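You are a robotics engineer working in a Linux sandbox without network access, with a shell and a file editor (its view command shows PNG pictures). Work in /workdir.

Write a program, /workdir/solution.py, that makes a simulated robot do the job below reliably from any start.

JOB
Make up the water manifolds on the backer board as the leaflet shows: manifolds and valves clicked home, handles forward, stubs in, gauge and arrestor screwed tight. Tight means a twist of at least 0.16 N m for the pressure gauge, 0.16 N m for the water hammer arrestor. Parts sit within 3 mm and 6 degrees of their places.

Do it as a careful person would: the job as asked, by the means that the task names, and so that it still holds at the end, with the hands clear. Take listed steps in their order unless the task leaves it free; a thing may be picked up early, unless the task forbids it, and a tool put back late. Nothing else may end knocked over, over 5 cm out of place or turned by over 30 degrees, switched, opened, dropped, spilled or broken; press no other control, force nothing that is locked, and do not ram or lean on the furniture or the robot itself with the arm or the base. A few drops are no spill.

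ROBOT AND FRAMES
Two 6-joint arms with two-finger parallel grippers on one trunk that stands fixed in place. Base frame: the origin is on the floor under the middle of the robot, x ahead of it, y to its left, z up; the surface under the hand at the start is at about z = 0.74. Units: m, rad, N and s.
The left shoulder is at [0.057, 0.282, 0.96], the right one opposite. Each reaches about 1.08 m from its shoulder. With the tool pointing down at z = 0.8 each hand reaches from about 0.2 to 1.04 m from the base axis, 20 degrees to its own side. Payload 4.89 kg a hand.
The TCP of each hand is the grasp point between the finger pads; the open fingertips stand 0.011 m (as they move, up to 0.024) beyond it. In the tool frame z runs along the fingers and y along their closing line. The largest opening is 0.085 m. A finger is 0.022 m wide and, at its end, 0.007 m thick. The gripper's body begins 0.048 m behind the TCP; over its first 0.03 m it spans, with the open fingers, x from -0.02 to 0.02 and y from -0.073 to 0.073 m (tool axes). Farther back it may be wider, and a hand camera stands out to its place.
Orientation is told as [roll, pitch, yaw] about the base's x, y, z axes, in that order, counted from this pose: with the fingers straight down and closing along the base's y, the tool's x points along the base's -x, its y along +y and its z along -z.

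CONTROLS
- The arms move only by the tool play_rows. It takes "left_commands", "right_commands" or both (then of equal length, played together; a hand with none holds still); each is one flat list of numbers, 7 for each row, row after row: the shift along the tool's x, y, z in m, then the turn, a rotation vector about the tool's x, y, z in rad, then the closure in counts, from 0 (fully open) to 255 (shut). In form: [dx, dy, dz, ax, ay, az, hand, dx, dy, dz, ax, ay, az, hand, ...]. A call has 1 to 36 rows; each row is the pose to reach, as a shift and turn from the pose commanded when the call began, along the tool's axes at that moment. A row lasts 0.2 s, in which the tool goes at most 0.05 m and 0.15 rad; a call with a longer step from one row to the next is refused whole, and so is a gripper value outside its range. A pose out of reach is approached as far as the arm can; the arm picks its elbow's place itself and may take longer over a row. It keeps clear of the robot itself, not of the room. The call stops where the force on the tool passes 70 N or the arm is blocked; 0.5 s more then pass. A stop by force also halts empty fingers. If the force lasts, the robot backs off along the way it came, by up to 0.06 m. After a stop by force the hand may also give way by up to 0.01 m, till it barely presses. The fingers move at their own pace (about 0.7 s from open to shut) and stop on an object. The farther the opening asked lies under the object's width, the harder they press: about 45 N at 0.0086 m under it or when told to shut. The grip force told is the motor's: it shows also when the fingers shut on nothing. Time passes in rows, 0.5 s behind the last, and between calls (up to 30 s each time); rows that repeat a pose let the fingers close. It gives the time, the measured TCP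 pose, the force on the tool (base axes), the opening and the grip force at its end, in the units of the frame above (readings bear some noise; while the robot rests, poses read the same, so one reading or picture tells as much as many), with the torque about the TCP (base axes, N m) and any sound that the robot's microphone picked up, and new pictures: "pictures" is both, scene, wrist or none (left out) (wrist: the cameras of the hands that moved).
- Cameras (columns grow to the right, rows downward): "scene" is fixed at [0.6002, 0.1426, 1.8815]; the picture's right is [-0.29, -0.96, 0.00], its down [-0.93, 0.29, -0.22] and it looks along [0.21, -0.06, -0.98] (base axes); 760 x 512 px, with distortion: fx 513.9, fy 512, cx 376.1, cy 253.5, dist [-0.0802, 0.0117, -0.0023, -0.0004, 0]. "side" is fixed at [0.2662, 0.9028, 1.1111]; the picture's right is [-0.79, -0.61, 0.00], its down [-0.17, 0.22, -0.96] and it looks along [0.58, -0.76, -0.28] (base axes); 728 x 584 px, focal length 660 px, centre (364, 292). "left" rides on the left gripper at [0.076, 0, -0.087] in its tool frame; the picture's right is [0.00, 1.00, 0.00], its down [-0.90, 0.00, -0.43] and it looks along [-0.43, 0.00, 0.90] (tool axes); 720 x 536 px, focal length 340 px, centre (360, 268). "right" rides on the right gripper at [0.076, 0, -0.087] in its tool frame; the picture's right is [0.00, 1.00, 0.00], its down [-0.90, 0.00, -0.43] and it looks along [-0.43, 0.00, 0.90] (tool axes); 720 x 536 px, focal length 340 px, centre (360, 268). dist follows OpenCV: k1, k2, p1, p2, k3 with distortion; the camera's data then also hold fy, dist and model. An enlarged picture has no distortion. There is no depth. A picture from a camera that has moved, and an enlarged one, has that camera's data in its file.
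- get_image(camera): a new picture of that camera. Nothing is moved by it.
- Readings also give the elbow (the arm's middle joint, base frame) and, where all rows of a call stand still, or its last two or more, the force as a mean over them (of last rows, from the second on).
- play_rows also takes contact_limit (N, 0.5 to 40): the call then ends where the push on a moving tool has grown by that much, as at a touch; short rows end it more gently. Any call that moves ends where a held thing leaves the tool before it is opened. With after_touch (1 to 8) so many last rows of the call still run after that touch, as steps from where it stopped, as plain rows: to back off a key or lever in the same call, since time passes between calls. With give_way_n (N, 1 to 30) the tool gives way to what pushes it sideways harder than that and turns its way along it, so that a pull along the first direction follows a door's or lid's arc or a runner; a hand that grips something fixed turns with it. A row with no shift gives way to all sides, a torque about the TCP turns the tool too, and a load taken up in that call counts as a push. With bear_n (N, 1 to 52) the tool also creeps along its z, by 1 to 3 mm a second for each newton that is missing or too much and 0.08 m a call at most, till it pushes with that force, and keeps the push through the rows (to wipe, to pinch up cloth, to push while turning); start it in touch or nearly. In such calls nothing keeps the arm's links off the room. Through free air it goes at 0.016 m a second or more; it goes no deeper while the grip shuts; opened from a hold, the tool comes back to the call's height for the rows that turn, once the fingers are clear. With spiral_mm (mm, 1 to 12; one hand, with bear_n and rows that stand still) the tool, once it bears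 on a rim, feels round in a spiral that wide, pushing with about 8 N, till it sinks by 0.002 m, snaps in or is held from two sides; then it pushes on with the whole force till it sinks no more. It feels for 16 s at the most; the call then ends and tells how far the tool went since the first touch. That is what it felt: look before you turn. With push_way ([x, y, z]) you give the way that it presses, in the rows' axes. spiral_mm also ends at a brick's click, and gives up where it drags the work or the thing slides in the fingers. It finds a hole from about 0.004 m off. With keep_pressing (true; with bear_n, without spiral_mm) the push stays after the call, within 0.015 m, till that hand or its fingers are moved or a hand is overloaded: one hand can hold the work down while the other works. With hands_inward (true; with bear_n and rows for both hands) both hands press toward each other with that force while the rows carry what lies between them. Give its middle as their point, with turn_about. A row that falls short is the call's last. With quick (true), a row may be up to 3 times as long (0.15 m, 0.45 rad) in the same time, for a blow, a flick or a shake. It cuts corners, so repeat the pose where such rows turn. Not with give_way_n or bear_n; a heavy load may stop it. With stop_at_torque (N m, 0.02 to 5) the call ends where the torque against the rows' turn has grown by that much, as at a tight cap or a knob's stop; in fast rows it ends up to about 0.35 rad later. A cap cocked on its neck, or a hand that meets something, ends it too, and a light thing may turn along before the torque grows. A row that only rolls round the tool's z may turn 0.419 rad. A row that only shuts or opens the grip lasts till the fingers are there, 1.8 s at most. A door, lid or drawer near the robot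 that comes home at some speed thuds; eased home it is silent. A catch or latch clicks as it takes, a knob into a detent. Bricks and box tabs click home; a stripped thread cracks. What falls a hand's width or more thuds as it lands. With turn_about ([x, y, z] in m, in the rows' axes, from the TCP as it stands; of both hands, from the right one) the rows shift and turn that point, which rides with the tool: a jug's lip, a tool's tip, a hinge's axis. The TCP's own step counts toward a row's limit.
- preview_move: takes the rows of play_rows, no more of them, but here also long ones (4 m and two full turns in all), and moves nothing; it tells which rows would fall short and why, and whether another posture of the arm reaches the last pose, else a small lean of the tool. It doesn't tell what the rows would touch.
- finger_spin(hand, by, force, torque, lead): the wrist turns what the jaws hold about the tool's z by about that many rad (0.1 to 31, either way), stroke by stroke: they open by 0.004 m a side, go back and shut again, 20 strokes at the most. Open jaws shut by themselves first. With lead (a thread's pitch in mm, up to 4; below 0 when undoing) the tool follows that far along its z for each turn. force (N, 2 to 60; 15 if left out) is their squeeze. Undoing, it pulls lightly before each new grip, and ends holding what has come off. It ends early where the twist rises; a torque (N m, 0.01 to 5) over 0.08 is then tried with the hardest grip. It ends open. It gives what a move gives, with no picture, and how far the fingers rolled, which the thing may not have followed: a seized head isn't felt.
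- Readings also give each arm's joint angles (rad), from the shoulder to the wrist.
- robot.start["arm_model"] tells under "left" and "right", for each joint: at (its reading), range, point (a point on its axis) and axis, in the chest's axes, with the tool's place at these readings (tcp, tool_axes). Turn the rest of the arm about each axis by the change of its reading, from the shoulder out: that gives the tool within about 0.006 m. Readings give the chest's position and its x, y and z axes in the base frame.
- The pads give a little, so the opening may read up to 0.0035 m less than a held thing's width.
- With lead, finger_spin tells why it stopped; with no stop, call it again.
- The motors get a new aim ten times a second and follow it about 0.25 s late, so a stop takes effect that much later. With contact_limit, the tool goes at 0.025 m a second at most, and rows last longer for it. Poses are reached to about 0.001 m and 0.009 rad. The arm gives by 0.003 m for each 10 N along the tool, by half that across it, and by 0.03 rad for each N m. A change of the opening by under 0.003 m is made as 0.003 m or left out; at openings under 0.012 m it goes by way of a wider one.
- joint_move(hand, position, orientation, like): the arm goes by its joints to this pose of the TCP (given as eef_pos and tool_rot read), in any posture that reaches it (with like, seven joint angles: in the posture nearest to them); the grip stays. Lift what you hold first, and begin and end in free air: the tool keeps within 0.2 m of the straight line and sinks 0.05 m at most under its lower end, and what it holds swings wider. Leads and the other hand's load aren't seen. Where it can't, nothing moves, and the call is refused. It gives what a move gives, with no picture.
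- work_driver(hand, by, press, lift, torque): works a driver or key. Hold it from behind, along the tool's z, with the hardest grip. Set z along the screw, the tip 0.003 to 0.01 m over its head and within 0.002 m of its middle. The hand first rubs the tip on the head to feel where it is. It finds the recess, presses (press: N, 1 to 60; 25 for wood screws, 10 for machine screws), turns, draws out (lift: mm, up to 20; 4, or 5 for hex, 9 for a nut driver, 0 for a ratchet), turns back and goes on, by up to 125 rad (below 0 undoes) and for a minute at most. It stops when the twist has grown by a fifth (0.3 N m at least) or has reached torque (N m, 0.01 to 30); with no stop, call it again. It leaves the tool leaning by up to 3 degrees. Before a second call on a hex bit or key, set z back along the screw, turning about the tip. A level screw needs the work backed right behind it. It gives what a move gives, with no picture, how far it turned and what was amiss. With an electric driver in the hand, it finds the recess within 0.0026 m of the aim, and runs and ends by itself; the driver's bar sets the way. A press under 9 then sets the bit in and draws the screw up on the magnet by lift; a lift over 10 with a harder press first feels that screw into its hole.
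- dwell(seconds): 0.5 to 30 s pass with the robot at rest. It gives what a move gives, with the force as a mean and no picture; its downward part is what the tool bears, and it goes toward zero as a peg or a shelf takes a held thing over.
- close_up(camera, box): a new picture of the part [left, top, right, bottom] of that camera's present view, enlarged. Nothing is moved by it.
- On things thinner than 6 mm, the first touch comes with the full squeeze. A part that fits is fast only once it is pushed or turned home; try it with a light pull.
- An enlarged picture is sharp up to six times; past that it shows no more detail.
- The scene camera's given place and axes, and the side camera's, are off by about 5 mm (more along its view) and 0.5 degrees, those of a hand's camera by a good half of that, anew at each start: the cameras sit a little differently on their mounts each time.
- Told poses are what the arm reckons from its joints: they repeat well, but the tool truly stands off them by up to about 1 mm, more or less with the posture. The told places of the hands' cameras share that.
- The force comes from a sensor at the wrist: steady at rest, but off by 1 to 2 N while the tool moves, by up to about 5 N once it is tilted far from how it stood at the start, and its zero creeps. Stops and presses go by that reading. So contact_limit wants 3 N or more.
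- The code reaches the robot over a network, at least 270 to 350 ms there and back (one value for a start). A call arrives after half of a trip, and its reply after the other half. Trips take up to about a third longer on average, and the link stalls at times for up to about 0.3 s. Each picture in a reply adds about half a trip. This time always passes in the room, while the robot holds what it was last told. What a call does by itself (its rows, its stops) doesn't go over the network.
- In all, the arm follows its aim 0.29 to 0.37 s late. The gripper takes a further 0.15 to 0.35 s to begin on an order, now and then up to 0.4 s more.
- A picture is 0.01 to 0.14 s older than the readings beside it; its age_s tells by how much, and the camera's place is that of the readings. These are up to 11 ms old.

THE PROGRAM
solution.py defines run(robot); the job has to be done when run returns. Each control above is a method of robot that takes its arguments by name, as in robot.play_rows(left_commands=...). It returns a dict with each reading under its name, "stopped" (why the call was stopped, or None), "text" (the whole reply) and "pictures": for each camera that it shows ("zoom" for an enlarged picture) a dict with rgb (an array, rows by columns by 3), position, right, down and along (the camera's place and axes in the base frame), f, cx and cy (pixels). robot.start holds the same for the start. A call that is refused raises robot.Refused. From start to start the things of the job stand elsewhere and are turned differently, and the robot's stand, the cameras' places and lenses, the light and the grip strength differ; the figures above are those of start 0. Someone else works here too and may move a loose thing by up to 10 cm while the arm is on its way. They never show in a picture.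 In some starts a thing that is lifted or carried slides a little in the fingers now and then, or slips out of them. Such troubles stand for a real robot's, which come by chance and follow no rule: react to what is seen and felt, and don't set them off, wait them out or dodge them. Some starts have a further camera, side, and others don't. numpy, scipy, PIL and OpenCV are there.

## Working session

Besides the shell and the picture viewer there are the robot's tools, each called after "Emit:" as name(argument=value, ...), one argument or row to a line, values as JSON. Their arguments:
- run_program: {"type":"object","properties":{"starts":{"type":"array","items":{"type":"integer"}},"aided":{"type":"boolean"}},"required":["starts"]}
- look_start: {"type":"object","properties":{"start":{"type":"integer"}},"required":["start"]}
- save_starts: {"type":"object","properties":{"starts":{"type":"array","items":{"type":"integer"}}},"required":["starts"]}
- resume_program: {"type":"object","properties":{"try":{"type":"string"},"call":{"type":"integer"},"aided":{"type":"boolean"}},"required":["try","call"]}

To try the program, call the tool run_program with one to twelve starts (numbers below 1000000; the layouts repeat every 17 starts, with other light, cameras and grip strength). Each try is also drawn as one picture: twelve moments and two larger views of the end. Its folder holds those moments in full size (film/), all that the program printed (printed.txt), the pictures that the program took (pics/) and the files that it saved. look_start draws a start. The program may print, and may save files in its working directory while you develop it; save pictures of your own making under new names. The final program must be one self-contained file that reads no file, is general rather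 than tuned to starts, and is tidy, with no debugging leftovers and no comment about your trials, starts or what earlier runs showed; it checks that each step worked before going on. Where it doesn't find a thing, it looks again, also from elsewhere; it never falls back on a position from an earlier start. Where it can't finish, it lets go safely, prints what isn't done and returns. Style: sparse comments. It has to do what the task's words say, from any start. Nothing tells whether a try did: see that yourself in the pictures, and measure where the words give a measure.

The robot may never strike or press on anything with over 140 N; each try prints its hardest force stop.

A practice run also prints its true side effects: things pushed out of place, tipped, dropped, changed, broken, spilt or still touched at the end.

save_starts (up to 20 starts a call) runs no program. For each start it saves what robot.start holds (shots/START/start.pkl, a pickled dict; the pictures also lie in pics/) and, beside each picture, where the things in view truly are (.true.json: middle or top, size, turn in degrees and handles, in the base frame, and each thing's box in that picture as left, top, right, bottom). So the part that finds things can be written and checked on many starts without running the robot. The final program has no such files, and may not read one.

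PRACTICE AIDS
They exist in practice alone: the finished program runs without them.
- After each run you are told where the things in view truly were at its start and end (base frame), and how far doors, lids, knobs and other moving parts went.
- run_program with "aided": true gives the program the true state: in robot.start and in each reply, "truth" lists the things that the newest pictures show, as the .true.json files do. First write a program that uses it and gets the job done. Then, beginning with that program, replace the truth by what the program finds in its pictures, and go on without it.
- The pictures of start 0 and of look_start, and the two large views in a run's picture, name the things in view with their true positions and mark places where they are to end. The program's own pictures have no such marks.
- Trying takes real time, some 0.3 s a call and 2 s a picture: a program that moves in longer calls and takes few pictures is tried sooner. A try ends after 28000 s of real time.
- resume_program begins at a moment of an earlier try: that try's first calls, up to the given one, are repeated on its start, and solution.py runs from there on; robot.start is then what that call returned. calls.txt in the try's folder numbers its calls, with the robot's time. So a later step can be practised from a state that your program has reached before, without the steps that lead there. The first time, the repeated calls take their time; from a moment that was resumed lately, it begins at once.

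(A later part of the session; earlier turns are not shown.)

```bash
cd /workdir; cat src/a_geom* src/b_shapes* src/c_vision*
```

```text
"""Makes up the water supply board: manifolds, gauge and arrestor, valves, pipe stubs."""
import collections
import functools
import itertools

import cv2
import numpy as np
from scipy import ndimage
from scipy.spatial import ConvexHull
from scipy.spatial.transform import Rotation

MM = 0.001
DEG = np.pi / 180
EX, EY, EZ = np.eye(3)
DOWN = np.diag([-1.0, 1.0, -1.0, 1.0])
inv = np.linalg.inv
norm = np.linalg.norm


class Setback(Exception):
    """A step did not work; it may be tried again."""


class Stuck(Setback):
    """A step cannot be done as things stand."""


class Blocked(Setback):
    """A hand cannot get to where it is wanted."""


class Lost(Setback):
    """A thing is not where it should be."""

    def __init__(self, thing, how='is not where it was'):
        super().__init__(f'the {thing.name} {how}')
        self.thing, self.place = thing, thing.middle


# ---------------------------------------------------------------- poses

def unit(v):
    v = np.asarray(v, float)
    return v / np.maximum(norm(v, axis=-1, keepdims=True), 1e-12)


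def pose(axes, place):
    axes, place = np.asarray(axes, float), np.asarray(place, float)
    T = np.zeros(np.broadcast_shapes(axes.shape[:-2], place.shape[:-1]) + (4, 4))
    T[..., :3, :3], T[..., :3, 3], T[..., 3, 3] = axes, place, 1
    return T


def shift(v):
    return pose(np.eye(3), v)


def spin(vector):
    vector = np.asarray(vector, float)
    axes = Rotation.from_rotvec(vector.reshape(-1, 3)).as_matrix()
    return pose(axes.reshape(vector.shape[:-1] + (3, 3)), np.zeros(3))


def turn(axis, angle):
    return spin(np.multiply.outer(angle, axis))


def rotvec(T):
    return Rotation.from_matrix(T[..., :3, :3]).as_rotvec()


def apply(T, points):
    points = np.asarray(points, float)
    if points.ndim == 1:
        return T[..., :3, :3] @ points + T[..., :3, 3]
    return points @ np.swapaxes(T[..., :3, :3], -1, -2) + T[..., None, :3, 3]


def about(point, T):
    return shift(point) @ T @ shift(-np.asarray(point))


def swing(a, b):
    """The shortest turn that takes direction a to direction b."""
    axis = np.cross(a, b)
    return spin(unit(axis) * np.arctan2(norm(axis), np.dot(a, b)))


def between(A, B, share):
    share = np.asarray(share, float)[..., None]
    T = A @ spin(share * rotvec(inv(A) @ B))
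    T[..., :3, 3] = A[:3, 3] + share * (B[:3, 3] - A[:3, 3])
    return T


def gap(A, B):
    return norm(A[:3, 3] - B[:3, 3]), norm(rotvec(inv(A) @ B))


def lean(T):
    return np.arccos(np.clip(T[..., 2, 2], -1, 1))


# ---------------------------------------------------------------- shapes (sizes in mm)

WOOD, RED, BLUE, BRASS, COPPER, BLACK, WHITE, UNKNOWN = range(8)


def box(x, y, z, bevel=0.0):
    corners = np.array(list(itertools.product(x, y, z)), float)
    inward = np.sign(corners.mean(0) - corners) * bevel
    return np.vstack([corners + inward * (1 - axis) for axis in np.eye(3)]) * MM


def lathe(*profile, sides=24, at=(0, 0, 0), axis=EZ):
    angle = np.arange(sides) * 2 * np.pi / sides
    rings = [np.c_[r * np.cos(angle), r * np.sin(angle), np.full(sides, z)] for r, z in profile]
    return (apply(swing(EZ, axis), np.vstack(rings)) + at) * MM


BEARINGS = unit(np.array([way for way in itertools.product(range(-2, 3), repeat=3) if 2 in np.abs(way)]))


class Shape:
    """A union of convex solids, with sample points on its faces and edges."""

    def __init__(self, solids, spacing=3):
        self.stuff = np.array([stuff for _, stuff in solids])
        self.planes, self.balls, corners, edges, faces = [], [], [], [], []
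        for k, (points, _) in enumerate(solids):
            hull = ConvexHull(points)
            middle = (points.min(0) + points.max(0)) / 2
            self.planes.append(np.unique(hull.equations.round(7), axis=0))
            self.balls.append((middle, norm(points - middle, axis=1).max()))
            corners.append(points[hull.vertices])
            edges += [(*row, k) for row in self.sample_edges(hull, spacing * MM)]
            faces += [(*row, k) for row in self.sample_faces(hull, spacing * MM)]
        self.solids, self.corners = corners, np.vstack(corners)
        self.middle = (self.corners.min(0) + self.corners.max(0)) / 2
        self.radius = norm(self.corners - self.middle, axis=1).max()
        self.edge_at, self.edge_way, self.edge_sides, self.edge_solid = map(np.array, zip(*edges))
        at, normal, solid = map(np.array, zip(*faces))
        bare = np.random.default_rng(0).permutation(np.flatnonzero(self.distance(at + 0.03 * MM * normal) > 0))
        self.skin, self.skin_normal, self.skin_solid = at[bare], normal[bare], solid[bare]
        self.skin_stuff = self.stuff[self.skin_solid]

    @staticmethod
    def sample_edges(hull, spacing):
        normals = hull.equations[:, :3]
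        for i, k in np.argwhere(hull.neighbors > np.arange(len(normals))[:, None]):
            j = hull.neighbors[i, k]
            if normals[i] @ normals[j] < 0.9999:
                a, b = hull.points[np.delete(hull.simplices[i], k)]
                count = int(norm(b - a) / spacing + 0.65)
                for n in range(count):
                    yield a + (b - a) * (n + 0.5) / count, unit(b - a), normals[[i, j]]

    @staticmethod
    def sample_faces(hull, spacing):
        a, b, c = hull.points[hull.simplices].transpose(1, 0, 2)
        area = np.cumsum(norm(np.cross(b - a, c - a), axis=1)) / 2
        n = np.arange(int(area[-1] / spacing ** 2) + 1) + 0.5
        face = np.searchsorted(area, n / len(n) * area[-1])
        u, v = np.sqrt(n * 0.75488 % 1)[:, None], (n * 0.56984 % 1)[:, None]
        return zip(a[face] * (1 - u) + u * (b[face] * (1 - v) + c[face] * v), hull.equations[face, :3])

    def probes(self):
        """Skin points, 100 for each stuff, and whether the shape leaves them bare towards each bearing."""
        stuffs = [stuff for stuff in np.unique(self.skin_stuff) if stuff != UNKNOWN]
        index = np.array([np.resize(np.flatnonzero(self.skin_stuff == stuff), 100) for stuff in stuffs])
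        bare = [self.shows(self.middle + way, self.skin[index.ravel()]) for way in BEARINGS]
        return index, np.reshape(bare, (-1, *index.shape))

    def shows(self, eye, points):
        """Whether the way from the eye to each point is free of this shape."""
        return self.cast(eye, unit(points - eye))[0] > norm(points - eye, axis=1) - 0.5 * MM

    def distance(self, points):
        return np.min([(points @ p[:, :3].T + p[:, 3]).max(-1) for p in self.planes], axis=0)

    def cast(self, origin, rays):
        """Distance to the first solid along each unit ray, and which solid it is."""
        depth, which = np.full(len(rays), np.inf), np.full(len(rays), -1)
        for k, (planes, (middle, radius)) in enumerate(zip(self.planes, self.balls)):
            to = middle - origin
            near = np.flatnonzero(to @ to - (rays @ to) ** 2 < radius ** 2)
            if len(near):
                slope = rays[near] @ planes[:, :3].T + 1e-12
                t = -(planes[:, :3] @ origin + planes[:, 3]) / slope
                enter, leave = np.where(slope < 0, t, -np.inf).max(1), np.where(slope > 0, t, np.inf).min(1)
                hit = (enter < leave) & (enter > 0) & (enter < depth[near])
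                depth[near[hit]], which[near[hit]] = enter[hit], k
        return depth, which


ROW = {BLUE: 50, RED: -50}
LENGTH = {BLUE: 310, RED: 200}
OUTLETS = {BLUE: (40, 95, 150, 205), RED: (40, 95)}
LEAFLET_LEAN = turn(EX, 62 * DEG)
LEAFLET_INK = ((38, 165, 15, 78), (-145, -65, 25, 55), (-170, -110, 105, 140), (40, 95, 105, 140),
               (-75, -25, 108, 130), (-180, -115, 212, 235), (-85, -20, 220, 240), (-190, 110, 283, 300))
LEAFLET_BLANK = ((-205, -160, 10, 90), (-42, 28, 10, 80), (173, 205, 10, 180), (104, 200, 100, 180),
                 (5, 30, 130, 165), (-75, 30, 72, 84), (120, 200, 280, 302))
INLET_END, CLIP_FLOOR, BOSS_TOP, OUTLET_TOP, STUD_TOP = -155, 26, 34, 56, 46.3


def board_shape():
    solids = [(box((-190, 190), (-95, 95), (0, 18)), WOOD)]
    for colour, y in ROW.items():
        start, end = INLET_END, INLET_END + LENGTH[colour]
        solids.append((box((start + 30, end - 30), (y - 9, y + 9), (17, 18.1)), colour))
        for x, out in ((start, -1), (end, 1)):
            solids.append((box((x - 20 * out, x + 5 * out), (y - 30, y + 30), (17, 26), 0.6), BLACK))
            solids.append((box((x + out, x + 5 * out), (y - 18, y + 18), (25, 32), 0.6), BLACK))
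            for s in (-1, 1):
                solids.append((box((x - 19 * out, x - 3 * out), (y + 15.5 * s, y + 19 * s), (25, 40)), BLACK))
    return Shape(solids, 6)


def manifold_shape(colour):
    """x runs from the body's inlet end, z from its underside."""
    length = LENGTH[colour]
    solids = [(box((0, length), (-13, 13), (0, 26), 1.6), BRASS),
              (box((length - 80, length - 51), (-13.1, 13.1), (4, 26.1)), colour),
              (lathe((8, -1), (8, 20.6), (6.6, 22), at=(0, 0, 13), axis=-EX), COPPER),
              (lathe((5.7, 33), (5.7, 44.8), (4.7, STUD_TOP), at=(length - 30, 0, 0)), BRASS)]
    for x in OUTLETS[colour]:
        solids.append((lathe((8, 33), (8, 54.6), (6.6, OUTLET_TOP), at=(x, 0, 0)), COPPER))
    for x in (*OUTLETS[colour], length - 30):
        boss = lathe((11.6, 25), (11.6, BOSS_TOP - 1), (10.6, BOSS_TOP), sides=6)
        solids.append((boss[:, [1, 0, 2]] + x * MM * EX, BRASS))
    return Shape(solids, 4)


def valve_shape(colour):
    """The handle is on the side of -y. Both ends look alike, but only the lower one clicks on."""
    solids = [(lathe((12.5, -11.5), (12.5, 11.5)), BRASS),
              (lathe((5, 10), (5, 22), axis=-EY), BRASS),
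              (box((-17, 17), (-28.5, -21), (-5.7, 5.7), 3), colour)]
    for s in (-1, 1):
        solids.append((lathe((13.5, 11 * s), (13.5, 32 * s)), colour))
        solids.append((lathe((8.3, 31 * s), (8.3, 32.05 * s)), UNKNOWN))
    return Shape(solids)


def stub_shape(colour, foot=-45):
    return Shape([(lathe((8, foot), (8, 45)), colour), (lathe((5.8, foot - 0.05), (5.8, 45.05)), colour)])


def gauge_shape():
    return Shape([(lathe((12.1, 0), (12.1, 14), sides=6), BRASS),
                  (lathe((7, 13), (7, 23)), BRASS),
                  (lathe((20.4, 22), (21.6, 23.2), (21.6, 40.6), (20.4, 41.8)), BLACK),
                  (lathe((19.2, 41), (19.2, 42)), WHITE)])


def arrestor_shape():
    return Shape([(lathe((12.15, 0), (12.15, 14.2), sides=6), BRASS),
                  (lathe((10.2, 14.2), (14.15, 24.8), (14.15, 76.2), (10, 84.3)), COPPER)])


def leaflet_shape():
    """The sheet with the prop behind it; y points away from the reader."""
    sheet = apply(LEAFLET_LEAN, box((-212, 212), (0, 310), (-3, 0)))
    return Shape([(np.vstack([sheet, sheet * [1, 1, 0]]), UNKNOWN)], 15)


def fingertip(width):
    """How far the fingertips stand beyond the TCP at this opening."""
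    return np.sqrt(0.05715 ** 2 - (width / 2 - 0.005) ** 2) - 0.0327


@functools.cache
def gripper_shape(width):
    tip, half = fingertip(width * MM) / MM, width / 2
    knuckle = (54 + 0.1 * width, -63 - 0.27 * width)
    solids = [box((-20, 20), (-42, 42), (-100, -60)), box((-20, 20), (-22, 22), (-62, -48)),
              lathe((38, -190), (38, -98), sides=12), box((-56, -28), (-18, 18), (-120, -81)),
              box((62, 96), (-18, 18), (-116, -80)), box((36, 64), (-8, 8), (-124, -100))]
    for s in (-1, 1):
        def block(x, y0, y1, z0, z1):
            return box((-x, x), (s * y0, s * y1), (z0, z1))
        heel = block(14, half + 19, half + 32, tip - 57, tip - 44)
        hinge = block(19.5, half + 1, half + 14, tip - 51, tip - 38)
        solids += [np.vstack([block(8.5, half, half + 7, tip - 1, tip), block(11, half, half + 7, tip - 38, tip - 2.5),
                              block(8, half, half + 13.5, tip - 38, tip - 6)]),
                   np.vstack([hinge, heel]),
                   np.vstack([hinge, block(19.5, 6, 20, -84, -70)]),
                   np.vstack([heel, block(14, knuckle[0] - 6, knuckle[0] + 11, knuckle[1] - 6, knuckle[1] + 6)])]
    return Shape([(points, BLACK) for points in solids], 4)


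# ---------------------------------------------------------------- seeing

def ramp(x, low, high):
    return np.clip((x - low) / (high - low), 0, 1)


def camera_pose(picture):
    axes = np.array([picture[k] for k in ('right', 'down', 'along')]).T
    return pose(Rotation.from_matrix(axes).as_matrix(), picture['position'])


def stitched(pictures, directions, f):
    """One picture from enlargements of a fixed camera; later ones cover earlier ones."""
    low, high = directions.min(0) * f, directions.max(0) * f
    size = (high - low).astype(int)
    rgb, seen = np.zeros((*size[::-1], 3), np.uint8), np.zeros(size[::-1], np.uint8)
    for picture in pictures:
        k = f / picture['f']
        warp = np.c_[k * np.eye(2), -low - 0.5 - k * (np.array([picture['cx'], picture['cy']]) - 0.5)]
        cv2.warpAffine(picture['rgb'], warp, size, rgb, borderMode=cv2.BORDER_TRANSPARENT)
        cv2.warpAffine(np.ones(picture['rgb'].shape[:2], np.uint8), warp, size, seen, borderMode=cv2.BORDER_TRANSPARENT)
    return {**pictures[0], 'rgb': rgb, 'seen': seen, 'f': f, 'cx': -low[0], 'cy': -low[1]}


class View:
    """One undistorted picture. Colours are judged against the bench's tint in that camera."""

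    def __init__(self, picture, tint, mount):
        self.told = camera_pose(picture)
        self.frame = self.told @ mount
        self.f, self.centre, self.tint = picture['f'], np.array([picture['cx'], picture['cy']]) - 0.5, tint
        self.levels = [picture['rgb'].astype(np.float32)]
        for _ in range(4):
            self.levels.append(cv2.pyrDown(self.levels[-1]))
        self.levels[0] = cv2.GaussianBlur(self.levels[0], (0, 0), 0.7)
        self.size = np.array(picture['rgb'].shape[1::-1])
        self.seen = picture.get('seen', np.ones(self.size[::-1], np.uint8))
        self.blockers = []

    @property
    def eye(self):
        return self.frame[:3, 3]

    def project(self, points):
        local = (points - self.eye) @ self.frame[:3, :3]
        return local[..., :2] / np.maximum(local[..., 2:], 1e-3) * self.f + self.centre

    def holds(self, uv, margin=1):
        inside = np.clip(uv, margin, self.size - 1 - margin)
        return (inside == uv).all(-1) & (self.seen[inside[..., 1].astype(int), inside[..., 0].astype(int)] > 0)

    def at_height(self, uv, z):
        rays = np.c_[(uv - self.centre) / self.f, np.ones(len(uv))] @ self.frame[:3, :3].T
        return self.eye + rays * (z - self.eye[2]) / np.minimum(rays[:, 2:], -1e-3)

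    def pixel(self, point):
        return max((point - self.eye) @ self.frame[:3, 2], 0.03) / self.f

    def level(self, point, size):
        return int(np.clip(np.log2(size / self.pixel(point)) + 0.3, 0, 4))

    def colours(self, uv, level=0):
        return cv2.remap(self.levels[level], (uv / 2 ** level).astype(np.float32), None, cv2.INTER_LINEAR,
                         borderMode=cv2.BORDER_REPLICATE)

    def likeness(self, rgb):
        """How much each colour looks like each stuff, from 0 to 1."""
        r, g, b = np.moveaxis(np.log((rgb + 4) / (self.tint + 4)).astype(np.float32), -1, 0)
        hue, strength = np.degrees(np.arctan2(b - g, r - g)), np.hypot(b - g, r - g)
        light = np.exp(np.maximum(np.maximum(r, g), b - 0.2))
        lit, glare = ramp(rgb.max(-1), 12, 28), ramp(rgb[..., :2].min(-1), 235, 250)
        pale = ramp(rgb.max(-1), 150, 240) * (1 + 1.5 * ramp(self.tint[0], 225, 250) * (1 - glare))
        red = ramp(hue, -25, -13) * ramp(hue, 55, 35) * ramp(r - g + 0.09 * pale, 0.16, 0.32) * lit
        blue = ramp(b - r + 0.08 * pale, 0.45, 0.65) * lit
        copper = ramp(hue, -68, -56) * ramp(hue, -11, -23) * ramp(strength, 0.17, 0.32) * lit
        brass = ramp(hue, -52, -64) * ramp(g - b + np.maximum(g - r, 0), 0.17, 0.36) * lit
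        plain = 1 - np.maximum(np.maximum(red, blue), np.maximum(copper, brass))
        black = ramp(light, 0.78, 0.5) * plain
        white = ramp(rgb[..., 2], *np.minimum(self.tint[2] * np.array([1.1, 1.4]), [215, 245])) * plain
        red, blue, brass, copper = np.maximum([red, blue, brass, np.maximum(copper, 0.5 * red)], 0.5 * glare)
        return np.stack([plain - black, red, blue, brass, copper, black, white, np.zeros_like(red)], axis=-1)

    def hidden(self, points, blockers):
        covered = np.zeros(len(points), bool)
        for shape, T in [*self.blockers, *blockers]:
            eye, local = apply(inv(T), self.eye), apply(inv(T), points)
            to = shape.middle - eye
            if (to @ to - (unit(local - eye) @ to) ** 2 < shape.radius ** 2).any():
                covered |= ~shape.shows(eye, local)
        return covered


class StuffMap:
    """A coarse map of a view's stuffs, less those that known things account for."""

    def __init__(self, view, near, known=(), size=1.5 * MM):
        level = view.level(near, size)
        self.view, self.scale = view, 2 ** level
        self.map = view.likeness(view.levels[level])
        self.open = view.seen[::self.scale, ::self.scale].copy()
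        self.open[[0, -1]] = self.open[:, [0, -1]] = 0
        unexplained = np.ones((UNKNOWN + 1, *self.open.shape), np.uint8)
        for shape, T in view.blockers:
            for corners in shape.solids:
                self.blank(self.open, apply(T, corners))
        for shape, T in known:
            for corners, stuff in zip(shape.solids, shape.stuff):
                if stuff != WOOD:
                    self.blank(self.open if stuff == UNKNOWN else unexplained[stuff], apply(T, corners))
        self.map *= np.moveaxis(unexplained * self.open, 0, -1)

    def blank(self, mask, corners):
        if ((corners - self.view.eye) @ self.view.frame[:3, 2] > 0.01).all():
            uv = (self.view.project(corners) / self.scale).round().astype(np.int32)
            cv2.fillConvexPoly(mask, cv2.convexHull(uv), 0)
            cv2.polylines(mask, [cv2.convexHull(uv)], True, 0, 3)

    def read(self, points, stuff):
        uv = self.view.project(points)
        u, v = np.moveaxis(np.clip(uv / self.scale + 0.5, 0, np.array(self.open.shape[::-1]) - 1).astype(int), -1, 0)
        return self.map[v, u, stuff], self.open[v, u]

    def score(self, shape, poses, count=40):
        """How well the colours suit each pose: each stuff where it belongs, and not just outside."""
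        index, bare = (probes[..., :count] for probes in shape.probes)
        area = np.bincount(shape.skin_stuff)[shape.skin_stuff[index[:, 0]]]
        index = index.ravel()
        stuff, halo = shape.skin_stuff[index], shape.skin[index] + 4 * MM * shape.skin_normal[index]
        outside = (shape.distance(halo) > 3 * MM) & (stuff != WOOD) & (stuff != BLACK)
        scores = []
        for T in np.array_split(poses, len(poses) // 1500 + 1):
            at = apply(T, shape.skin[index])
            facing = (shape.skin_normal[index] @ np.swapaxes(T[:, :3, :3], 1, 2) * unit(self.view.eye - at)).sum(-1)
            like, seen = self.read(at, stuff)
            shown = bare[((apply(inv(T), self.view.eye) - shape.middle) @ BEARINGS.T).argmax(1)]
            weight = np.maximum(facing.reshape(shown.shape) * shown, 1e-6)
            match = (np.where(seen, like, 0.4).reshape(weight.shape) * weight).sum(2) / weight.sum(2)
            share = np.sqrt(weight.sum(2) * area)
            leak = ramp(self.read(apply(T, halo), stuff)[0], 0.5, 1)
            rim = np.maximum(0.4 - abs(facing), 0) * outside
            scores.append(np.exp((share * np.log(match + 0.02)).sum(1) / share.sum(1))
                          * (1 - 0.8 * (leak * rim).sum(1) / (rim.sum(1) + 1e-6)))
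        return np.concatenate(scores)

    def spots(self, stuff, z, pitch, area):
        v, u = np.nonzero(self.map[..., stuff] > 0.55)
        points = self.view.at_height(np.c_[u, v] * self.scale, z)
        points = points[((points[:, :2] > area[0]) & (points[:, :2] < area[1])).all(1)]
        return points[np.unique((points[:, :2] / pitch).round() @ [1, 1e5], return_index=True)[1]]


def nudged(shape, T, twists):
    """Poses turned about the shape's middle and shifted, by twists in base axes."""
    return shift(twists[..., 3:]) @ about(apply(T, shape.middle), spin(twists[..., :3])) @ T


def polish(shape, T, maps, spread, rounds=6, tries=80):
    """Random search for the pose near T that suits the colours best."""
    rng = np.random.default_rng(0)
    for n in range(rounds):
        twists = rng.normal(size=(tries, 6)) * spread * 0.15 ** (n / rounds)
        twists[0] = 0
        poses = nudged(shape, T, twists)
        scores = np.mean([m.score(shape, poses, 100) for m in maps], axis=0)
        T = poses[scores.argmax()]
    return T, scores.max()


def outline(shape, T, view, blockers, most=450):
    """Visible edge points with their directions along and across, and the stuffs on either side."""
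    eye = apply(inv(T), view.eye)
    rays = unit(shape.edge_at - eye)
    front = np.einsum('eki,ei->ek', shape.edge_sides, rays) < 0
    sharp = (shape.edge_sides[:, 0] * shape.edge_sides[:, 1]).sum(1) < 0.6
    keep = (front[:, 0] != front[:, 1]) | (front.all(1) & sharp)
    keep &= (abs((rays * shape.edge_way).sum(1)) < 0.97) & view.holds(view.project(apply(T, shape.edge_at)), 4)
    index = np.random.default_rng(0).permutation(np.flatnonzero(keep))[:2 * most]
    at, way = shape.edge_at[index], shape.edge_way[index]
    across = unit(np.cross(way, rays[index]))
    depth, solid = shape.cast(eye, unit(np.vstack([at + s * 0.3 * MM * across for s in (0, -1, 1)]) - eye))
    solid = solid.reshape(3, -1)[1:].T
    keep = (depth[:len(at)] > norm(at - eye, axis=1) - 0.5 * MM) & (solid == shape.edge_solid[index, None]).any(1)
    at, way, across = apply(T, at), way @ T[:3, :3].T, across @ T[:3, :3].T
    keep &= ~view.hidden(np.vstack([at + s * 1.5 * MM * across for s in (-1, 1)]), blockers).reshape(2, -1).any(0)
    keep = np.flatnonzero(keep)[:most]
    return at[keep], way[keep], across[keep], np.where(solid < 0, UNKNOWN, shape.stuff[solid])[keep]


def match_edges(shape, T, view, blockers, reach):
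    """For each outline point: the plane of the picture's edge, the distance to it, and a weight."""
    at, way, across, stuff = outline(shape, T, view, blockers)
    if not len(at):
        return at, at, np.zeros(0), np.zeros(0)
    step = max(reach / 8, 0.7 * view.pixel(at.mean(0)))
    level, offsets = view.level(at.mean(0), step), np.arange(-12, 13)
    line = at[:, None] + offsets[:, None] * step * across[:, None]
    rgb = np.mean([view.colours(view.project(line + s * min(2 * step, 0.7 * MM) * way[:, None]), level)
                   for s in (-1, 0, 1)], axis=0)
    like, rows = view.likeness(rgb), np.arange(len(at))
    side = like[rows, :, stuff[:, 0]] - like[rows, :, stuff[:, 1]]
    change = np.clip(ndimage.correlate1d(side, [1, 1, 1, 0, 0, 0, -1, -1, -1], axis=1) / 3, 0, 1)
    slope = norm(np.gradient(rgb, axis=1), axis=2)
    contrast = ramp(slope / (ndimage.uniform_filter1d(rgb.mean(2), 7, axis=1) + 30), 0.01, 0.25) ** 0.5
    peak = (slope == ndimage.maximum_filter1d(slope, 3, axis=1)) & (abs(offsets) < 10)
    merit = peak * contrast * (0.25 + 0.75 * change)
    best = np.clip((merit * np.exp(-offsets ** 2 / 90)).argmax(1), 1, len(offsets) - 2)
    before, here, after = (slope[rows, best + k] for k in (-1, 0, 1))
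    fine = np.clip(0.5 * (after - before) / np.maximum(2 * here - before - after, 1e-6), -1, 1)
    normal = unit(np.cross(way, at + ((offsets[best] + fine) * step)[:, None] * across - view.eye))
    return at, normal, ((view.eye - at) * normal).sum(1), merit[rows, best]


def robust_step(jacobian, miss, weight, scale, pull, spread):
    """Least squares with outliers played down and a prior that pulls the step towards `pull`."""
    step = np.zeros(jacobian.shape[1])
    for s in (3, 2, 1.4, 1, 1):
        w = weight / (1 + ((miss - jacobian @ step) / (s * scale)) ** 2) ** 2 / (scale + 0.4 * MM) ** 2
        step = np.linalg.solve(jacobian.T * w @ jacobian + np.diag(spread ** -2.0),
                               jacobian.T * w @ miss + pull / spread ** 2)
    return step


def fit(shape, T, views, spread, blockers=(), reaches=(5, 3, 1.8, 1, 0.8)):
    """Draws the shape's outline onto the pictures' edges. Gives the pose and its edge support."""
    first = T
    for reach in np.array(reaches) * MM:
        middle = apply(T, shape.middle)
        matches = [match_edges(shape, T, view, blockers, reach) for view in views]
        scale = np.concatenate([np.full(len(m[0]), max(reach / 5, view.pixel(middle)))
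                                for m, view in zip(matches, views)])
        at, normal, miss, weight = map(np.concatenate, zip(*matches))
        if len(at) < 15:
            return T, 0.0
        jacobian = np.c_[np.cross(at - middle, normal), normal]
        pull = np.r_[rotvec(first @ inv(T)), apply(first, shape.middle) - middle]
        step = robust_step(jacobian, miss, weight, scale, pull, spread)
        T = nudged(shape, T, step)
    return T, np.mean((abs(miss - jacobian @ step) < scale + 0.3 * MM) & (weight > 0.05))


def in_sight(shape, T, view, blockers):
    """Skin points that the view shows, and their share of those that it would show with nothing in the way."""
    at = apply(T, shape.skin)
    index = np.flatnonzero((shape.skin_normal @ T[:3, :3].T * unit(view.eye - at)).sum(1) > 0.3)[:900]
    index = index[shape.shows(apply(inv(T), view.eye), shape.skin[index])]
    shown = view.holds(view.project(at[index])) & ~view.hidden(at[index], blockers)
    return index[shown], shown.sum() / max(len(shown), 1)


def colour_match(shape, T, views, blockers=()):
    """How far the visible solids have the colours that they should have."""
    found, solids = [], []
    for view in views:
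        index = in_sight(shape, T, view, blockers)[0]
        index = index[shape.skin_stuff[index] != UNKNOWN]
        if len(index):
            at = apply(T, shape.skin[index])
            rgb = view.colours(view.project(at[None]), view.level(at[0], 0.7 * MM))[0]
            solids += list(shape.skin_solid[index])
            found += list(view.likeness(rgb)[np.arange(len(index)), shape.skin_stuff[index]])
    if len(solids) < 10:
        return 0.0
    count = np.bincount(solids)
    match = np.bincount(solids, found) / np.maximum(count, 1)
    return np.exp(np.average(np.log(0.12 + 0.88 * match), weights=np.sqrt(count)))


def fit_mount(shape, T, views, mount, blockers=()):
    """Fits the pose of a thing that lies flat together with the error of a hand camera's mount."""
    first, spread = T, np.r_[[0.1] * 3, 0.05, 0.05, 0.1 * MM, [0.4 * DEG] * 3, [3 * MM] * 3]
    for reach in np.array([9, 6, 4, 3, 2, 1.5, 1.5]) * MM:
        middle, rows = apply(T, shape.middle), []
        for view in views:
            at, normal, miss, weight = match_edges(shape, T, view, blockers, reach)
            local, way = apply(inv(view.frame), at), normal @ view.frame[:3, :3]
            rows.append((np.c_[np.cross(at - middle, normal), normal, -np.cross(local, way), -way], miss, weight))
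        pull = np.r_[np.zeros(5), apply(first, shape.middle)[2] - middle[2], -rotvec(mount), -mount[:3, 3]]
        step = robust_step(*map(np.concatenate, zip(*rows)), max(reach / 4, 0.8 * MM), pull, spread)
        T, mount = nudged(shape, T, step[:6]), mount @ shift(step[9:]) @ spin(step[6:9])
        for view in views:
            view.frame = view.told @ mount
    return T, mount
```

```bash
cd /workdir; cat src/d_arm* src/e_things* 
```

```text
# ---------------------------------------------------------------- one arm

JOINT_LOW = np.array([-1.6, -1.2, 0.2, -0.9, 0.4, -2.88])
JOINT_HIGH = np.array([0.98, 1.8, 2.5, 4.4, np.pi - 0.4, 2.88])
FULL_WIDTH = 0.085
SHUT = 0.0


def paced(path, pace=1.0):
    """Row poses along a fine path, easing in and out."""
    moves = inv(path[:-1]) @ path[1:]
    load = np.maximum(norm(moves[:, :3, 3], axis=1) / 0.046, norm(rotvec(moves), axis=1) / 0.138) / pace
    along = np.r_[0, np.cumsum(load + 1e-9)]
    for count in itertools.count(1):
        k = np.arange(count)
        speed = np.minimum(np.minimum(0.45 * (k + 1), 0.3 * (count - k)), 1)
        if speed.sum() >= along[-1]:
            break
    place = np.interp(np.cumsum(speed) / speed.sum() * along[-1], along, np.arange(len(path)))
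    index = np.minimum(place.astype(int), len(path) - 2)
    return [between(path[i], path[i + 1], p - i) for i, p in zip(index, place)]


class Arm:
    def __init__(self, robot, name):
        self.robot, self.name, self.side = robot, name, 1 if name == 'left' else -1
        model = robot.start['arm_model'][name]
        points, axes = np.array(model['point']), np.array(model['axis'])
        self.base = points[0] + np.round(robot.start['chest position'], 3)
        self.upper, self.fore = (norm(np.cross(points[b] - points[a], axes[1])) for a, b in ((1, 3), (3, 4)))
        self.offset, self.wrist = abs((points[5] - points[0]) @ axes[1]), abs((points[6] - points[5]) @ axes[5])
        self.hand = abs((model['tcp'] - points[5]) @ axes[6])
        self.home = shift([0.33, self.side * 0.3, 1.11]) @ DOWN
        self.heard, self.pops = '', 0
        self.note(robot.start)
        self.opening = FULL_WIDTH
        self.picture = robot.start['pictures'][name]
        self.camera_places = [inv(self.tool) @ camera_pose(self.picture)]
        self.mount = np.eye(4)
        self.held, self.in_hand = None, None

    def note(self, reply):
        self.reply = reply
        self.heard += str(reply.get('heard', ''))
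        self.pops += str(reply.get('heard', '')).count('pop')
        axes = Rotation.from_euler('xyz', reply[self.name + '_tool_rot']).as_matrix()
        self.tool = pose(axes, reply[self.name + '_eef_pos']) @ DOWN
        self.width = reply[self.name + '_width']
        self.force = np.array(reply.get(self.name + '_mean force', reply[self.name + '_wrist_force']))

    @property
    def told_camera(self):
        places = np.array(self.camera_places)
        return pose(Rotation.from_matrix(places[:, :3, :3]).mean().as_matrix(), places[:, :3, 3].mean(0))

    @property
    def camera(self):
        """The hand camera's place in the tool frame."""
        return self.told_camera @ self.mount

    def joints(self, T):
        """Joint angles for tool poses in the working posture, and whether they are within reach."""
        centre = T[..., :3, 3] - self.hand * T[..., :3, 2] - self.base
        out = np.maximum(np.hypot(centre[..., 0], centre[..., 1]), 2 * self.offset)
        heading = np.arctan2(centre[..., 1], centre[..., 0]) + self.side * np.arcsin(self.offset / out)
        local = turn(EZ, -heading) @ T
        pitch = np.arctan2(-local[..., 0, 2], -local[..., 2, 2])
        roll = np.arcsin(np.clip(local[..., 1, 2], -1, 1))
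        r = np.sqrt(out ** 2 - self.offset ** 2) - self.wrist * np.cos(pitch)
        h = centre[..., 2] + self.wrist * np.sin(pitch)
        bend = np.clip((r * r + h * h - self.upper ** 2 - self.fore ** 2) / (2 * self.upper * self.fore), -1, 1)
        elbow = np.arccos(bend)
        lift = np.arctan2(r, h) - np.arctan2(self.fore * np.sin(elbow), self.upper + self.fore * bend)
        rest = turn(EX, -roll) @ turn(EY, -pitch) @ local @ DOWN
        q = np.stack([-self.side * heading, lift, elbow, lift + elbow - pitch, np.pi / 2 + self.side * roll,
                      self.side * np.arctan2(rest[..., 1, 0], rest[..., 0, 0])], axis=-1)
        return q, ((q > JOINT_LOW) & (q < JOINT_HIGH)).all(-1)

    def links(self, q):
        """The tool's pose and the middles of the elbow and the three wrist joints."""
        q = np.moveaxis(q, -1, 0)
        upper = shift(self.base) @ turn(EZ, -self.side * q[0]) @ turn(EY, q[1])
        elbow = upper @ shift(self.upper * EZ) @ turn(EY, q[2])
        first = elbow @ shift(self.fore * EZ) @ turn(EY, -q[3])
        second = first @ shift(-self.side * self.offset * EY)
        third = second @ shift(self.wrist * EX) @ turn(EX, self.side * (q[4] - np.pi / 2))
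        tool = third @ turn(EZ, self.side * q[5]) @ DOWN @ shift(self.hand * EZ)
        return tool, [joint[..., :3, 3] for joint in (elbow, first, second, third)]

    def leaned(self, T, angle):
        """Tool poses leaned about the TCP so that the wrist comes nearer."""
        outward = unit((T[..., :3, 3] - self.base) * [1, 1, 0])
        return pose((spin(np.cross(outward, EZ) * angle) @ T)[..., :3, :3], T[..., :3, 3])

    def within_reach(self, T):
        poses = self.leaned(T, np.arange(0, 13, 2)[:, None] * DEG)
        return poses[self.joints(poses)[1].argmax()]

    def path(self, start, end, straight):
        """Tool poses from start to end, turning as the joints would."""
        a, b = self.joints(np.array([start, end]))[0]
        count = int(abs(b - a).sum() / 0.03) + 2
        tools = self.links(np.linspace(a, b, count))[0]
        if straight:
            tools[:, :3, 3] = np.linspace(start[:3, 3], end[:3, 3], count)
        tools[0], tools[-1] = start, end
        return tools

    def call(self, control, **arguments):
        """Runs one control; gives the reason for a stop, if any."""
        try:
            self.note(control(**arguments))
        except self.robot.Refused as refusal:
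            raise Setback(f'a move was refused: {refusal}')
        return self.reply['stopped']

    def play(self, poses, opening=None, **options):
        if opening is not None:
            self.opening = opening
        closure = int(np.clip(round(255 * (1 - self.opening / FULL_WIDTH)), 0, 255))
        start = self.tool
        for k in range(0, len(poses), 36):
            steps = inv(start) @ np.array(poses[k:k + 36])
            rows = np.c_[steps[:, :3, 3], rotvec(steps), np.full(len(steps), closure)]
            stopped = self.call(self.robot.play_rows, **{self.name + '_commands': rows.ravel().tolist()}, **options)
            if self.held and 'left the tool' in str(stopped):
                self.call(self.robot.play_rows, **{self.name + '_commands': [0, 0, 0, 0, 0, 0, closure] * 5})
            if self.held and self.width < 5 * MM:
                part, self.held = self.held, None
                part.left_at(self.tool @ self.in_hand)
                raise Lost(part, 'slipped out')
            if stopped:
                return stopped
            start = start @ steps[-1]

    def glide(self, goal, pace=1.0, **options):
        goal = self.within_reach(goal)
        return self.play(paced(between(self.tool, goal, np.linspace(0, 1, 9)), pace) + [goal], **options)

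    def creep(self, offset, limit=4):
        """Moves slowly until it touches something."""
        count = int(norm(offset) / (1.3 * MM)) + 1
        return self.play(shift(np.outer(np.arange(1, count + 1) / count, offset)) @ self.tool, contact_limit=limit)

    def bear(self, force, rows=10, **options):
        way = -self.tool[2, :3]
        self.play([self.tool] * rows, bear_n=force, push_way=way.tolist(), **options)

    def unload(self, idle):
        """Takes back the push that the arm still has on the work."""
        for _ in range(4):
            push, along = self.force - idle, self.tool[:3, 2]
            if norm(push) < 4.5:
                break
            self.play([shift(0.16 * MM * (push + (push @ along) * along)) @ self.tool] * 2)

    def grip(self, opening):
        self.play([self.tool], opening)
        self.play([self.tool])


# ---------------------------------------------------------------- the things on the bench

BENCH_WIDTH, BLOCK_TOP, STUB_HEIGHT = 1.235, 36 * MM, 57 * MM
HOLES = np.array([(x, y, 0) for x in (-55, 0, 55) for y in (-27.5, 27.5)]) * MM
UPRIGHT, LYING = np.eye(4), turn(EY, -90 * DEG)
RESTING = np.r_[1.5 * DEG, 1.5 * DEG, 10 * DEG, 8 * MM, 8 * MM, 1 * MM]
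ANYHOW = np.r_[[10 * DEG] * 3, [8 * MM] * 3]
FOUND, LIKELY, SURE = 0.52, 0.62, 0.72
Hold = collections.namedtuple('Hold', 'at width cost frame rolls firm', defaults=(0, UPRIGHT, 24, True))


class Kind:
    """A sort of thing: its shape, how it lies as a rule and after a fall, and where it can be gripped."""

    def __init__(self, name, shape, stuff, rests=(UPRIGHT,), falls=(), holds=(), sort=None):
        self.name, self.shape, self.stuff, self.holds, self.sort = name, shape, stuff, holds, sort
        self.round = sort in ('screw', 'stub')
        self.twins = (UPRIGHT, DOWN) if sort in ('valve', 'stub') else (UPRIGHT,)
        self.rests, self.falls = ([self.rested(R) for R in poses] for poses in (rests, falls))

    def rested(self, T):
        """The same attitude, resting on the plane z = 0 over the origin."""
        T = pose(T[:3, :3], np.zeros(3)) @ shift(-self.shape.middle)
        return shift(-apply(T, self.shape.corners)[:, 2].min() * EZ) @ T

    def nearest(self, T, like):
        """Of the poses that come to the same as T, the one most like the given one."""
        T = max((T @ twin for twin in self.twins), key=lambda U: np.sum(U[:3, :3] * like[:3, :3]))
        R = inv(T) @ like
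        return T @ turn(EZ, self.round * np.arctan2(R[1, 0] - R[0, 1], R[0, 0] + R[1, 1]))

    def guesses(self, stuffs, rest, floor, area):
        """Resting poses that put the thing's telling colour on a spot of that colour."""
        shape = self.shape
        yaws = np.arange(0, 2 * np.pi, np.clip(7 * MM / shape.radius, 3 * DEG, 15 * DEG))
        pitch = max(7 * MM, shape.radius / 20)
        if self.round and abs(rest[2, 2]) > 0.99:
            yaws, pitch = yaws[:1], 2.5 * MM
        own = apply(rest, shape.skin[(shape.skin_stuff == self.stuff) & (shape.skin_normal @ rest[2, :3] > 0.6)])
        own = own[own[:, 2] > own[:, 2].max() - 12 * MM]
        anchor = own[norm(own - own.mean(0), axis=1).argmin()]
        spots = stuffs.spots(self.stuff, floor + anchor[2], pitch, area)
        return (shift(spots)[:, None] @ turn(EZ, yaws) @ shift(-anchor) @ rest).reshape(-1, 4, 4)

    def search(self, view, floor, area, count=1, known=(), terrain=None):
        """Up to `count` things of this kind as (pose, sureness). With a terrain they may have fallen on it."""
        shape = self.shape
        stuffs = StuffMap(view, np.r_[np.mean(area, axis=0), floor], known, np.clip(shape.radius / 30, 1 * MM, 3 * MM))
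        ways = itertools.product(self.rests + self.falls * bool(terrain), np.arange(4 if terrain else 1) * 17.5 * MM)
        poses = []
        for rest, height in ways:
            batch = self.guesses(stuffs, rest, floor + height, area)
            if terrain and len(batch):
                room = terrain.room(terrain.fine, apply(batch, shape.skin[:40]))
                batch = batch[(room < 10 * MM) & ((room > -12 * MM) | (height == 0))]
            if len(batch) > 3000:
                batch = batch[np.argsort(-stuffs.score(shape, batch, 12))[:max(3000, len(batch) // 20)]]
            poses.append(batch)
        poses = np.concatenate(poses)
        return self.best(poses, view, stuffs, count, known, bool(terrain)) if len(poses) else []

    def best(self, poses, view, stuffs, count, known, fallen):
        shape, found = self.shape, []
        scores, middles = stuffs.score(shape, poses, 60), apply(poses, shape.middle)
        spread = np.r_[np.array([fallen, fallen, 1]) * 5 * MM / shape.radius, 4 * MM, 4 * MM, 0]
        for tries in range(count + 8):
            if scores.max() < 0.1 or sum(sure > SURE for _, sure in found) >= count and tries > count:
                break
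            here, tried = norm((middles - middles[scores.argmax()])[:, :2], axis=1) < 30 * MM, []
            while len(tried) < 4 and (scores * here).max() > 0.05:
                T = poses[(scores * here).argmax()]
                alike = np.max([np.einsum('nij,ij->n', poses[:, :3, :3], (T @ twin)[:3, :3]) for twin in self.twins], 0)
                scores[here & (alike > 2.3)] = 0
                T = polish(shape, T, [stuffs], spread, 4, 50)[0]
                tried.append(self.refine(T, [view], ANYHOW if fallen else RESTING, known, True))
            scores[here] = 0
            T, sure = max(tried, key=lambda pair: pair[1])
            sure *= 0.6 + 0.4 * ramp(in_sight(shape, T, view, known)[1], 0.2, 0.6)
            rivals = [pair for pair in found if norm(apply(T, shape.middle) - apply(pair[0], shape.middle)) < 0.025]
            if sure > max([FOUND] + [other for _, other in rivals]):
                found = [pair for pair in found if not any(pair is rival for rival in rivals)] + [(T, sure)]
        return sorted(found, key=lambda pair: -pair[1])[:count]

    def refine(self, T, views, spread, blockers=(), loose=False):
        """The fitted pose and how sure that is, from 0 to 1. A loose valve's handle may be on any side."""
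        def fitted(start):
            T, support = fit(self.shape, start, views, spread, blockers)
            return T, np.sqrt(support * colour_match(self.shape, T, views, blockers))

        tried = [fitted(T @ R) for R in turn(EZ, np.arange(3 if self.sort == 'screw' else 1) * 20 * DEG)]
        if self.sort == 'valve' and loose and FOUND / 2 < tried[0][1] < SURE + 0.08:
            T = tried[0][0]
            turned = [about(T[:3, 3], turn(EZ, np.pi)) @ T, *T @ turn(EZ, np.arange(1, 18) * 20 * DEG)]
            T, sure = fitted(max(turned, key=lambda T: colour_match(self.shape, T, views, blockers)))
            tried.append((T, sure - 0.03))
        return max(tried, key=lambda pair: pair[1])

    def relocate(self, T, views, spread, blockers=(), loose=False):
        """Like refine, but reaches farther where the first fit is poor."""
        best = self.refine(T, views, spread, blockers, loose)
        if best[1] < SURE + 0.1:
            maps = [StuffMap(view, apply(T, self.shape.middle), blockers) for view in views]
            reach = np.r_[np.minimum(spread[:3], 7 * MM / self.shape.radius), spread[3:]]
            other = self.refine(polish(self.shape, T, maps, reach)[0], views, spread, blockers, loose)
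            best = other if other[1] > best[1] + 0.02 else best
        return best


class Thing:
    def __init__(self, kind):
        self.kind, self.shape, self.name = kind, kind.shape, kind.name
        self.T = self.place = self.columns = None
        self.handled = None

    def left_at(self, T):
        self.T = self.handled = T

    def seen_at(self, T):
        """Takes a sighting over. Of two like ends, the top is the one that it was; parts are laid out with x up."""
        if self.handled is not None:
            T = self.kind.nearest(T, self.handled)
        elif T[2, 0] < -0.5:
            T = T @ self.kind.twins[-1]
        if self.kind.round and abs(T[2, 2]) < 0.95:
            T = T @ turn(EZ, np.arctan2(T[2, 1], T[2, 0]))
        self.T, self.handled = T, None if self.handled is None else T

    @property
    def middle(self):
        return apply(self.T, self.shape.middle)

    @property
    def body(self):
        return self.shape, self.T


def make_kinds():
    """All kinds, the easiest to recognise first."""
    def lying(rolls, slopes):
        return [turn(EY, slope * DEG) @ LYING @ turn(EZ, roll * DEG) for roll in rolls for slope in slopes]

    colours, sides = ((BLUE, 'cold'), (RED, 'hot')), turn(EX, np.array([-90, 90]) * DEG)
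    kinds = {'board': Kind('backer board', board_shape(), BLUE),
             'leaflet': Kind('leaflet', leaflet_shape(), WOOD),
             'block': Kind('stub block', Shape([(box((-86, 86), (-56, 56), (0, 36)), WOOD)], 8), WOOD)}
    for colour, word in colours:
        middle = LENGTH[colour] / 2 - 5
        holds = [Hold((middle + x, 0, 15), 26, abs(x) / 50, rolls=2) for x in (0, -25, 25)]
        holds += [Hold((middle + x, 0, 13), 26, 0.5, side, 2) for side in sides for x in (-28, 28)]
        holds.append(Hold((middle, 0, 47), 16, 1.5))
        kinds['manifold', colour] = Kind(word + ' manifold', manifold_shape(colour), colour, [UPRIGHT, *sides],
                                         turn(EX, np.array([-120, -55, 55, 120]) * DEG), holds, 'manifold')
    for colour, word in colours:
        holds = [Hold((0, 0, 21), 25, 0, turn(EZ, 22.5 * DEG), 8), Hold((0, 0, 21), 26.3, 0.2, firm=False),
                 Hold((0, 0, -21), 26.3, 0.2, DOWN, firm=False), Hold((0, 0, 0), 26.3, 2, rolls=12, firm=False),
                 *(Hold((0, 0, 0), 64, 3, side, 2, False) for side in sides)]
        kinds['valve', colour] = Kind(word + ' valve', valve_shape(colour), colour, [UPRIGHT, *lying([8], [0])],
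                                      lying([35, 62, 90], [0]) + lying([8, -35, -75], [-26, 26]), holds, 'valve')
    holds = [Hold((0, 0, 50), 28), Hold((0, 0, 32), 28, 0.15), Hold((0, 0, 68), 28, 0.6),
             Hold((0, 0, 7), 23, 3, DOWN, firm=False)]
    kinds['arrestor'] = Kind('water hammer arrestor', arrestor_shape(), COPPER, [UPRIGHT, LYING],
                             [DOWN, *lying([0], [-22, 22])], holds, 'screw')
    kinds['gauge'] = Kind('pressure gauge', gauge_shape(), WHITE, falls=lying([0], [55]),
                          holds=[Hold((0, 0, 32), 43), Hold((0, 0, 7), 23, 3, firm=False)], sort='screw')
    kinds['fallen gauge'] = Kind('pressure gauge', gauge_shape(), BRASS, [LYING, DOWN], lying([0], [-25, 25]),
                                 sort='screw')
    for colour, word in colours:
        holds = [Hold((0, 0, 28), 16), Hold((0, 0, -28), 16, 0, DOWN), Hold((0, 0, 0), 16, 1, firm=False),
                 Hold((0, 0, 41), 16, 2, firm=False), Hold((0, 0, -41), 16, 2, DOWN, firm=False)]
        kinds['stub', colour] = Kind(word + ' stub', stub_shape(colour), colour, [UPRIGHT, LYING],
                                     lying([0], [20, 45]), holds, 'stub')
        kinds['stub top', colour] = Kind(word + ' stub', stub_shape(colour, -21), colour, sort='stub')
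    return kinds


def grid(xs, ys, z):
    x, y = np.meshgrid(xs, ys, indexing='ij')
    return np.stack([x, y, np.full(x.shape, z)], axis=-1)


def bench_tint(views, top, bodies):
    """The bench top's colour in these views of one camera."""
    points, colours = grid(np.arange(0.6, 1.0, 0.006), np.arange(-0.5, 0.55, 0.006), top).reshape(-1, 3), []
    for view in views:
        seen = points[view.holds(view.project(points))]
        colours += [view.colours(view.project(seen[None]))[0][~view.hidden(seen, bodies)]] if len(seen) else []
    colours = np.vstack([*colours, np.zeros((0, 3))])
    return np.median(colours if len(colours) > 50 else views[0].levels[3].reshape(-1, 3), axis=0)


def find_edges(view, top):
    """The bench's front, right and left edges."""
    def rise(points):
        uv = view.project(points)
        rgb = np.log(view.colours(uv, view.level(points[0, 0], 4 * MM)) + 4)
        warm = np.ma.masked_array(2 * (rgb[..., 0] - rgb[..., 2]) + rgb[..., 1], ~view.holds(uv))
        steps = np.ma.median(np.clip(warm[6:] - warm[:-6], -0.8, 0.8), axis=1).filled(0)
        return np.pad(ndimage.uniform_filter1d(steps, 5), 3)
    xs, ys = np.arange(0.3, 0.72, 0.003), np.arange(-0.8, -0.42, 0.003)
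    front = xs[rise(grid(xs, np.arange(-0.48, 0.48, 0.01), top)).argmax()]
    ends = [rise(grid(np.arange(0.04, 0.45, 0.01) + front, ys + d, top).swapaxes(0, 1)) for d in (0, BENCH_WIDTH)]
    right = ys[(ends[0] - ends[1]).argmax()]
    return front, right, right + BENCH_WIDTH


def find_leaflet(view, top, known):
    """Matches the pattern of the leaflet's drawings and blank margins."""
    def sheet_points(patches):
        rng = np.random.default_rng(0)
        points = [rng.uniform((u0, v0, 0), (u1, v1, 0), (int(np.sqrt((u1 - u0) * (v1 - v0)) / 3), 3))
                  for u0, u1, v0, v1 in patches]
        return apply(LEAFLET_LEAN, np.vstack(points) * MM)
    stuffs = StuffMap(view, np.array([1.0, 0, top]), size=3 * MM)
    grey = view.levels[int(np.log2(stuffs.scale))][..., 1] + 1
    paper = cv2.morphologyEx(grey, cv2.MORPH_CLOSE, np.ones((35, 35)))
    stuffs.map[..., BLACK] = cv2.blur(ramp(grey / paper, 0.8, 0.5), (3, 3))
    for shape, T in known:
        stuffs.blank(stuffs.open, apply(T, shape.corners))
    ink, blank = sheet_points(LEAFLET_INK), sheet_points(LEAFLET_BLANK)

    def score(poses):
        (dark, seen), (soiled, clear) = (stuffs.read(apply(poses, points), BLACK) for points in (ink, blank))
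        return np.where(seen, dark, 0.35).mean(-1) - np.where(clear, soiled, 0.15).mean(-1)

    best, span = shift([1.0, 0, top]) @ turn(EZ, -90 * DEG), np.array([0.3, 0.3, 30 * DEG])
    for count in (41, 11, 11):
        steps = np.linspace(-1, 1, count)
        places = shift(grid(steps * span[0], steps * span[1], 0).reshape(-1, 3))
        poses = np.array([places @ best @ turn(EZ, yaw) for yaw in np.linspace(-1, 1, 11) * span[2]])
        scores = np.array([score(row) for row in poses])
        best, span = poses.reshape(-1, 4, 4)[scores.argmax()], span * [4 / count, 4 / count, 0.3]
    return best if scores.max() > 0.25 else None
```

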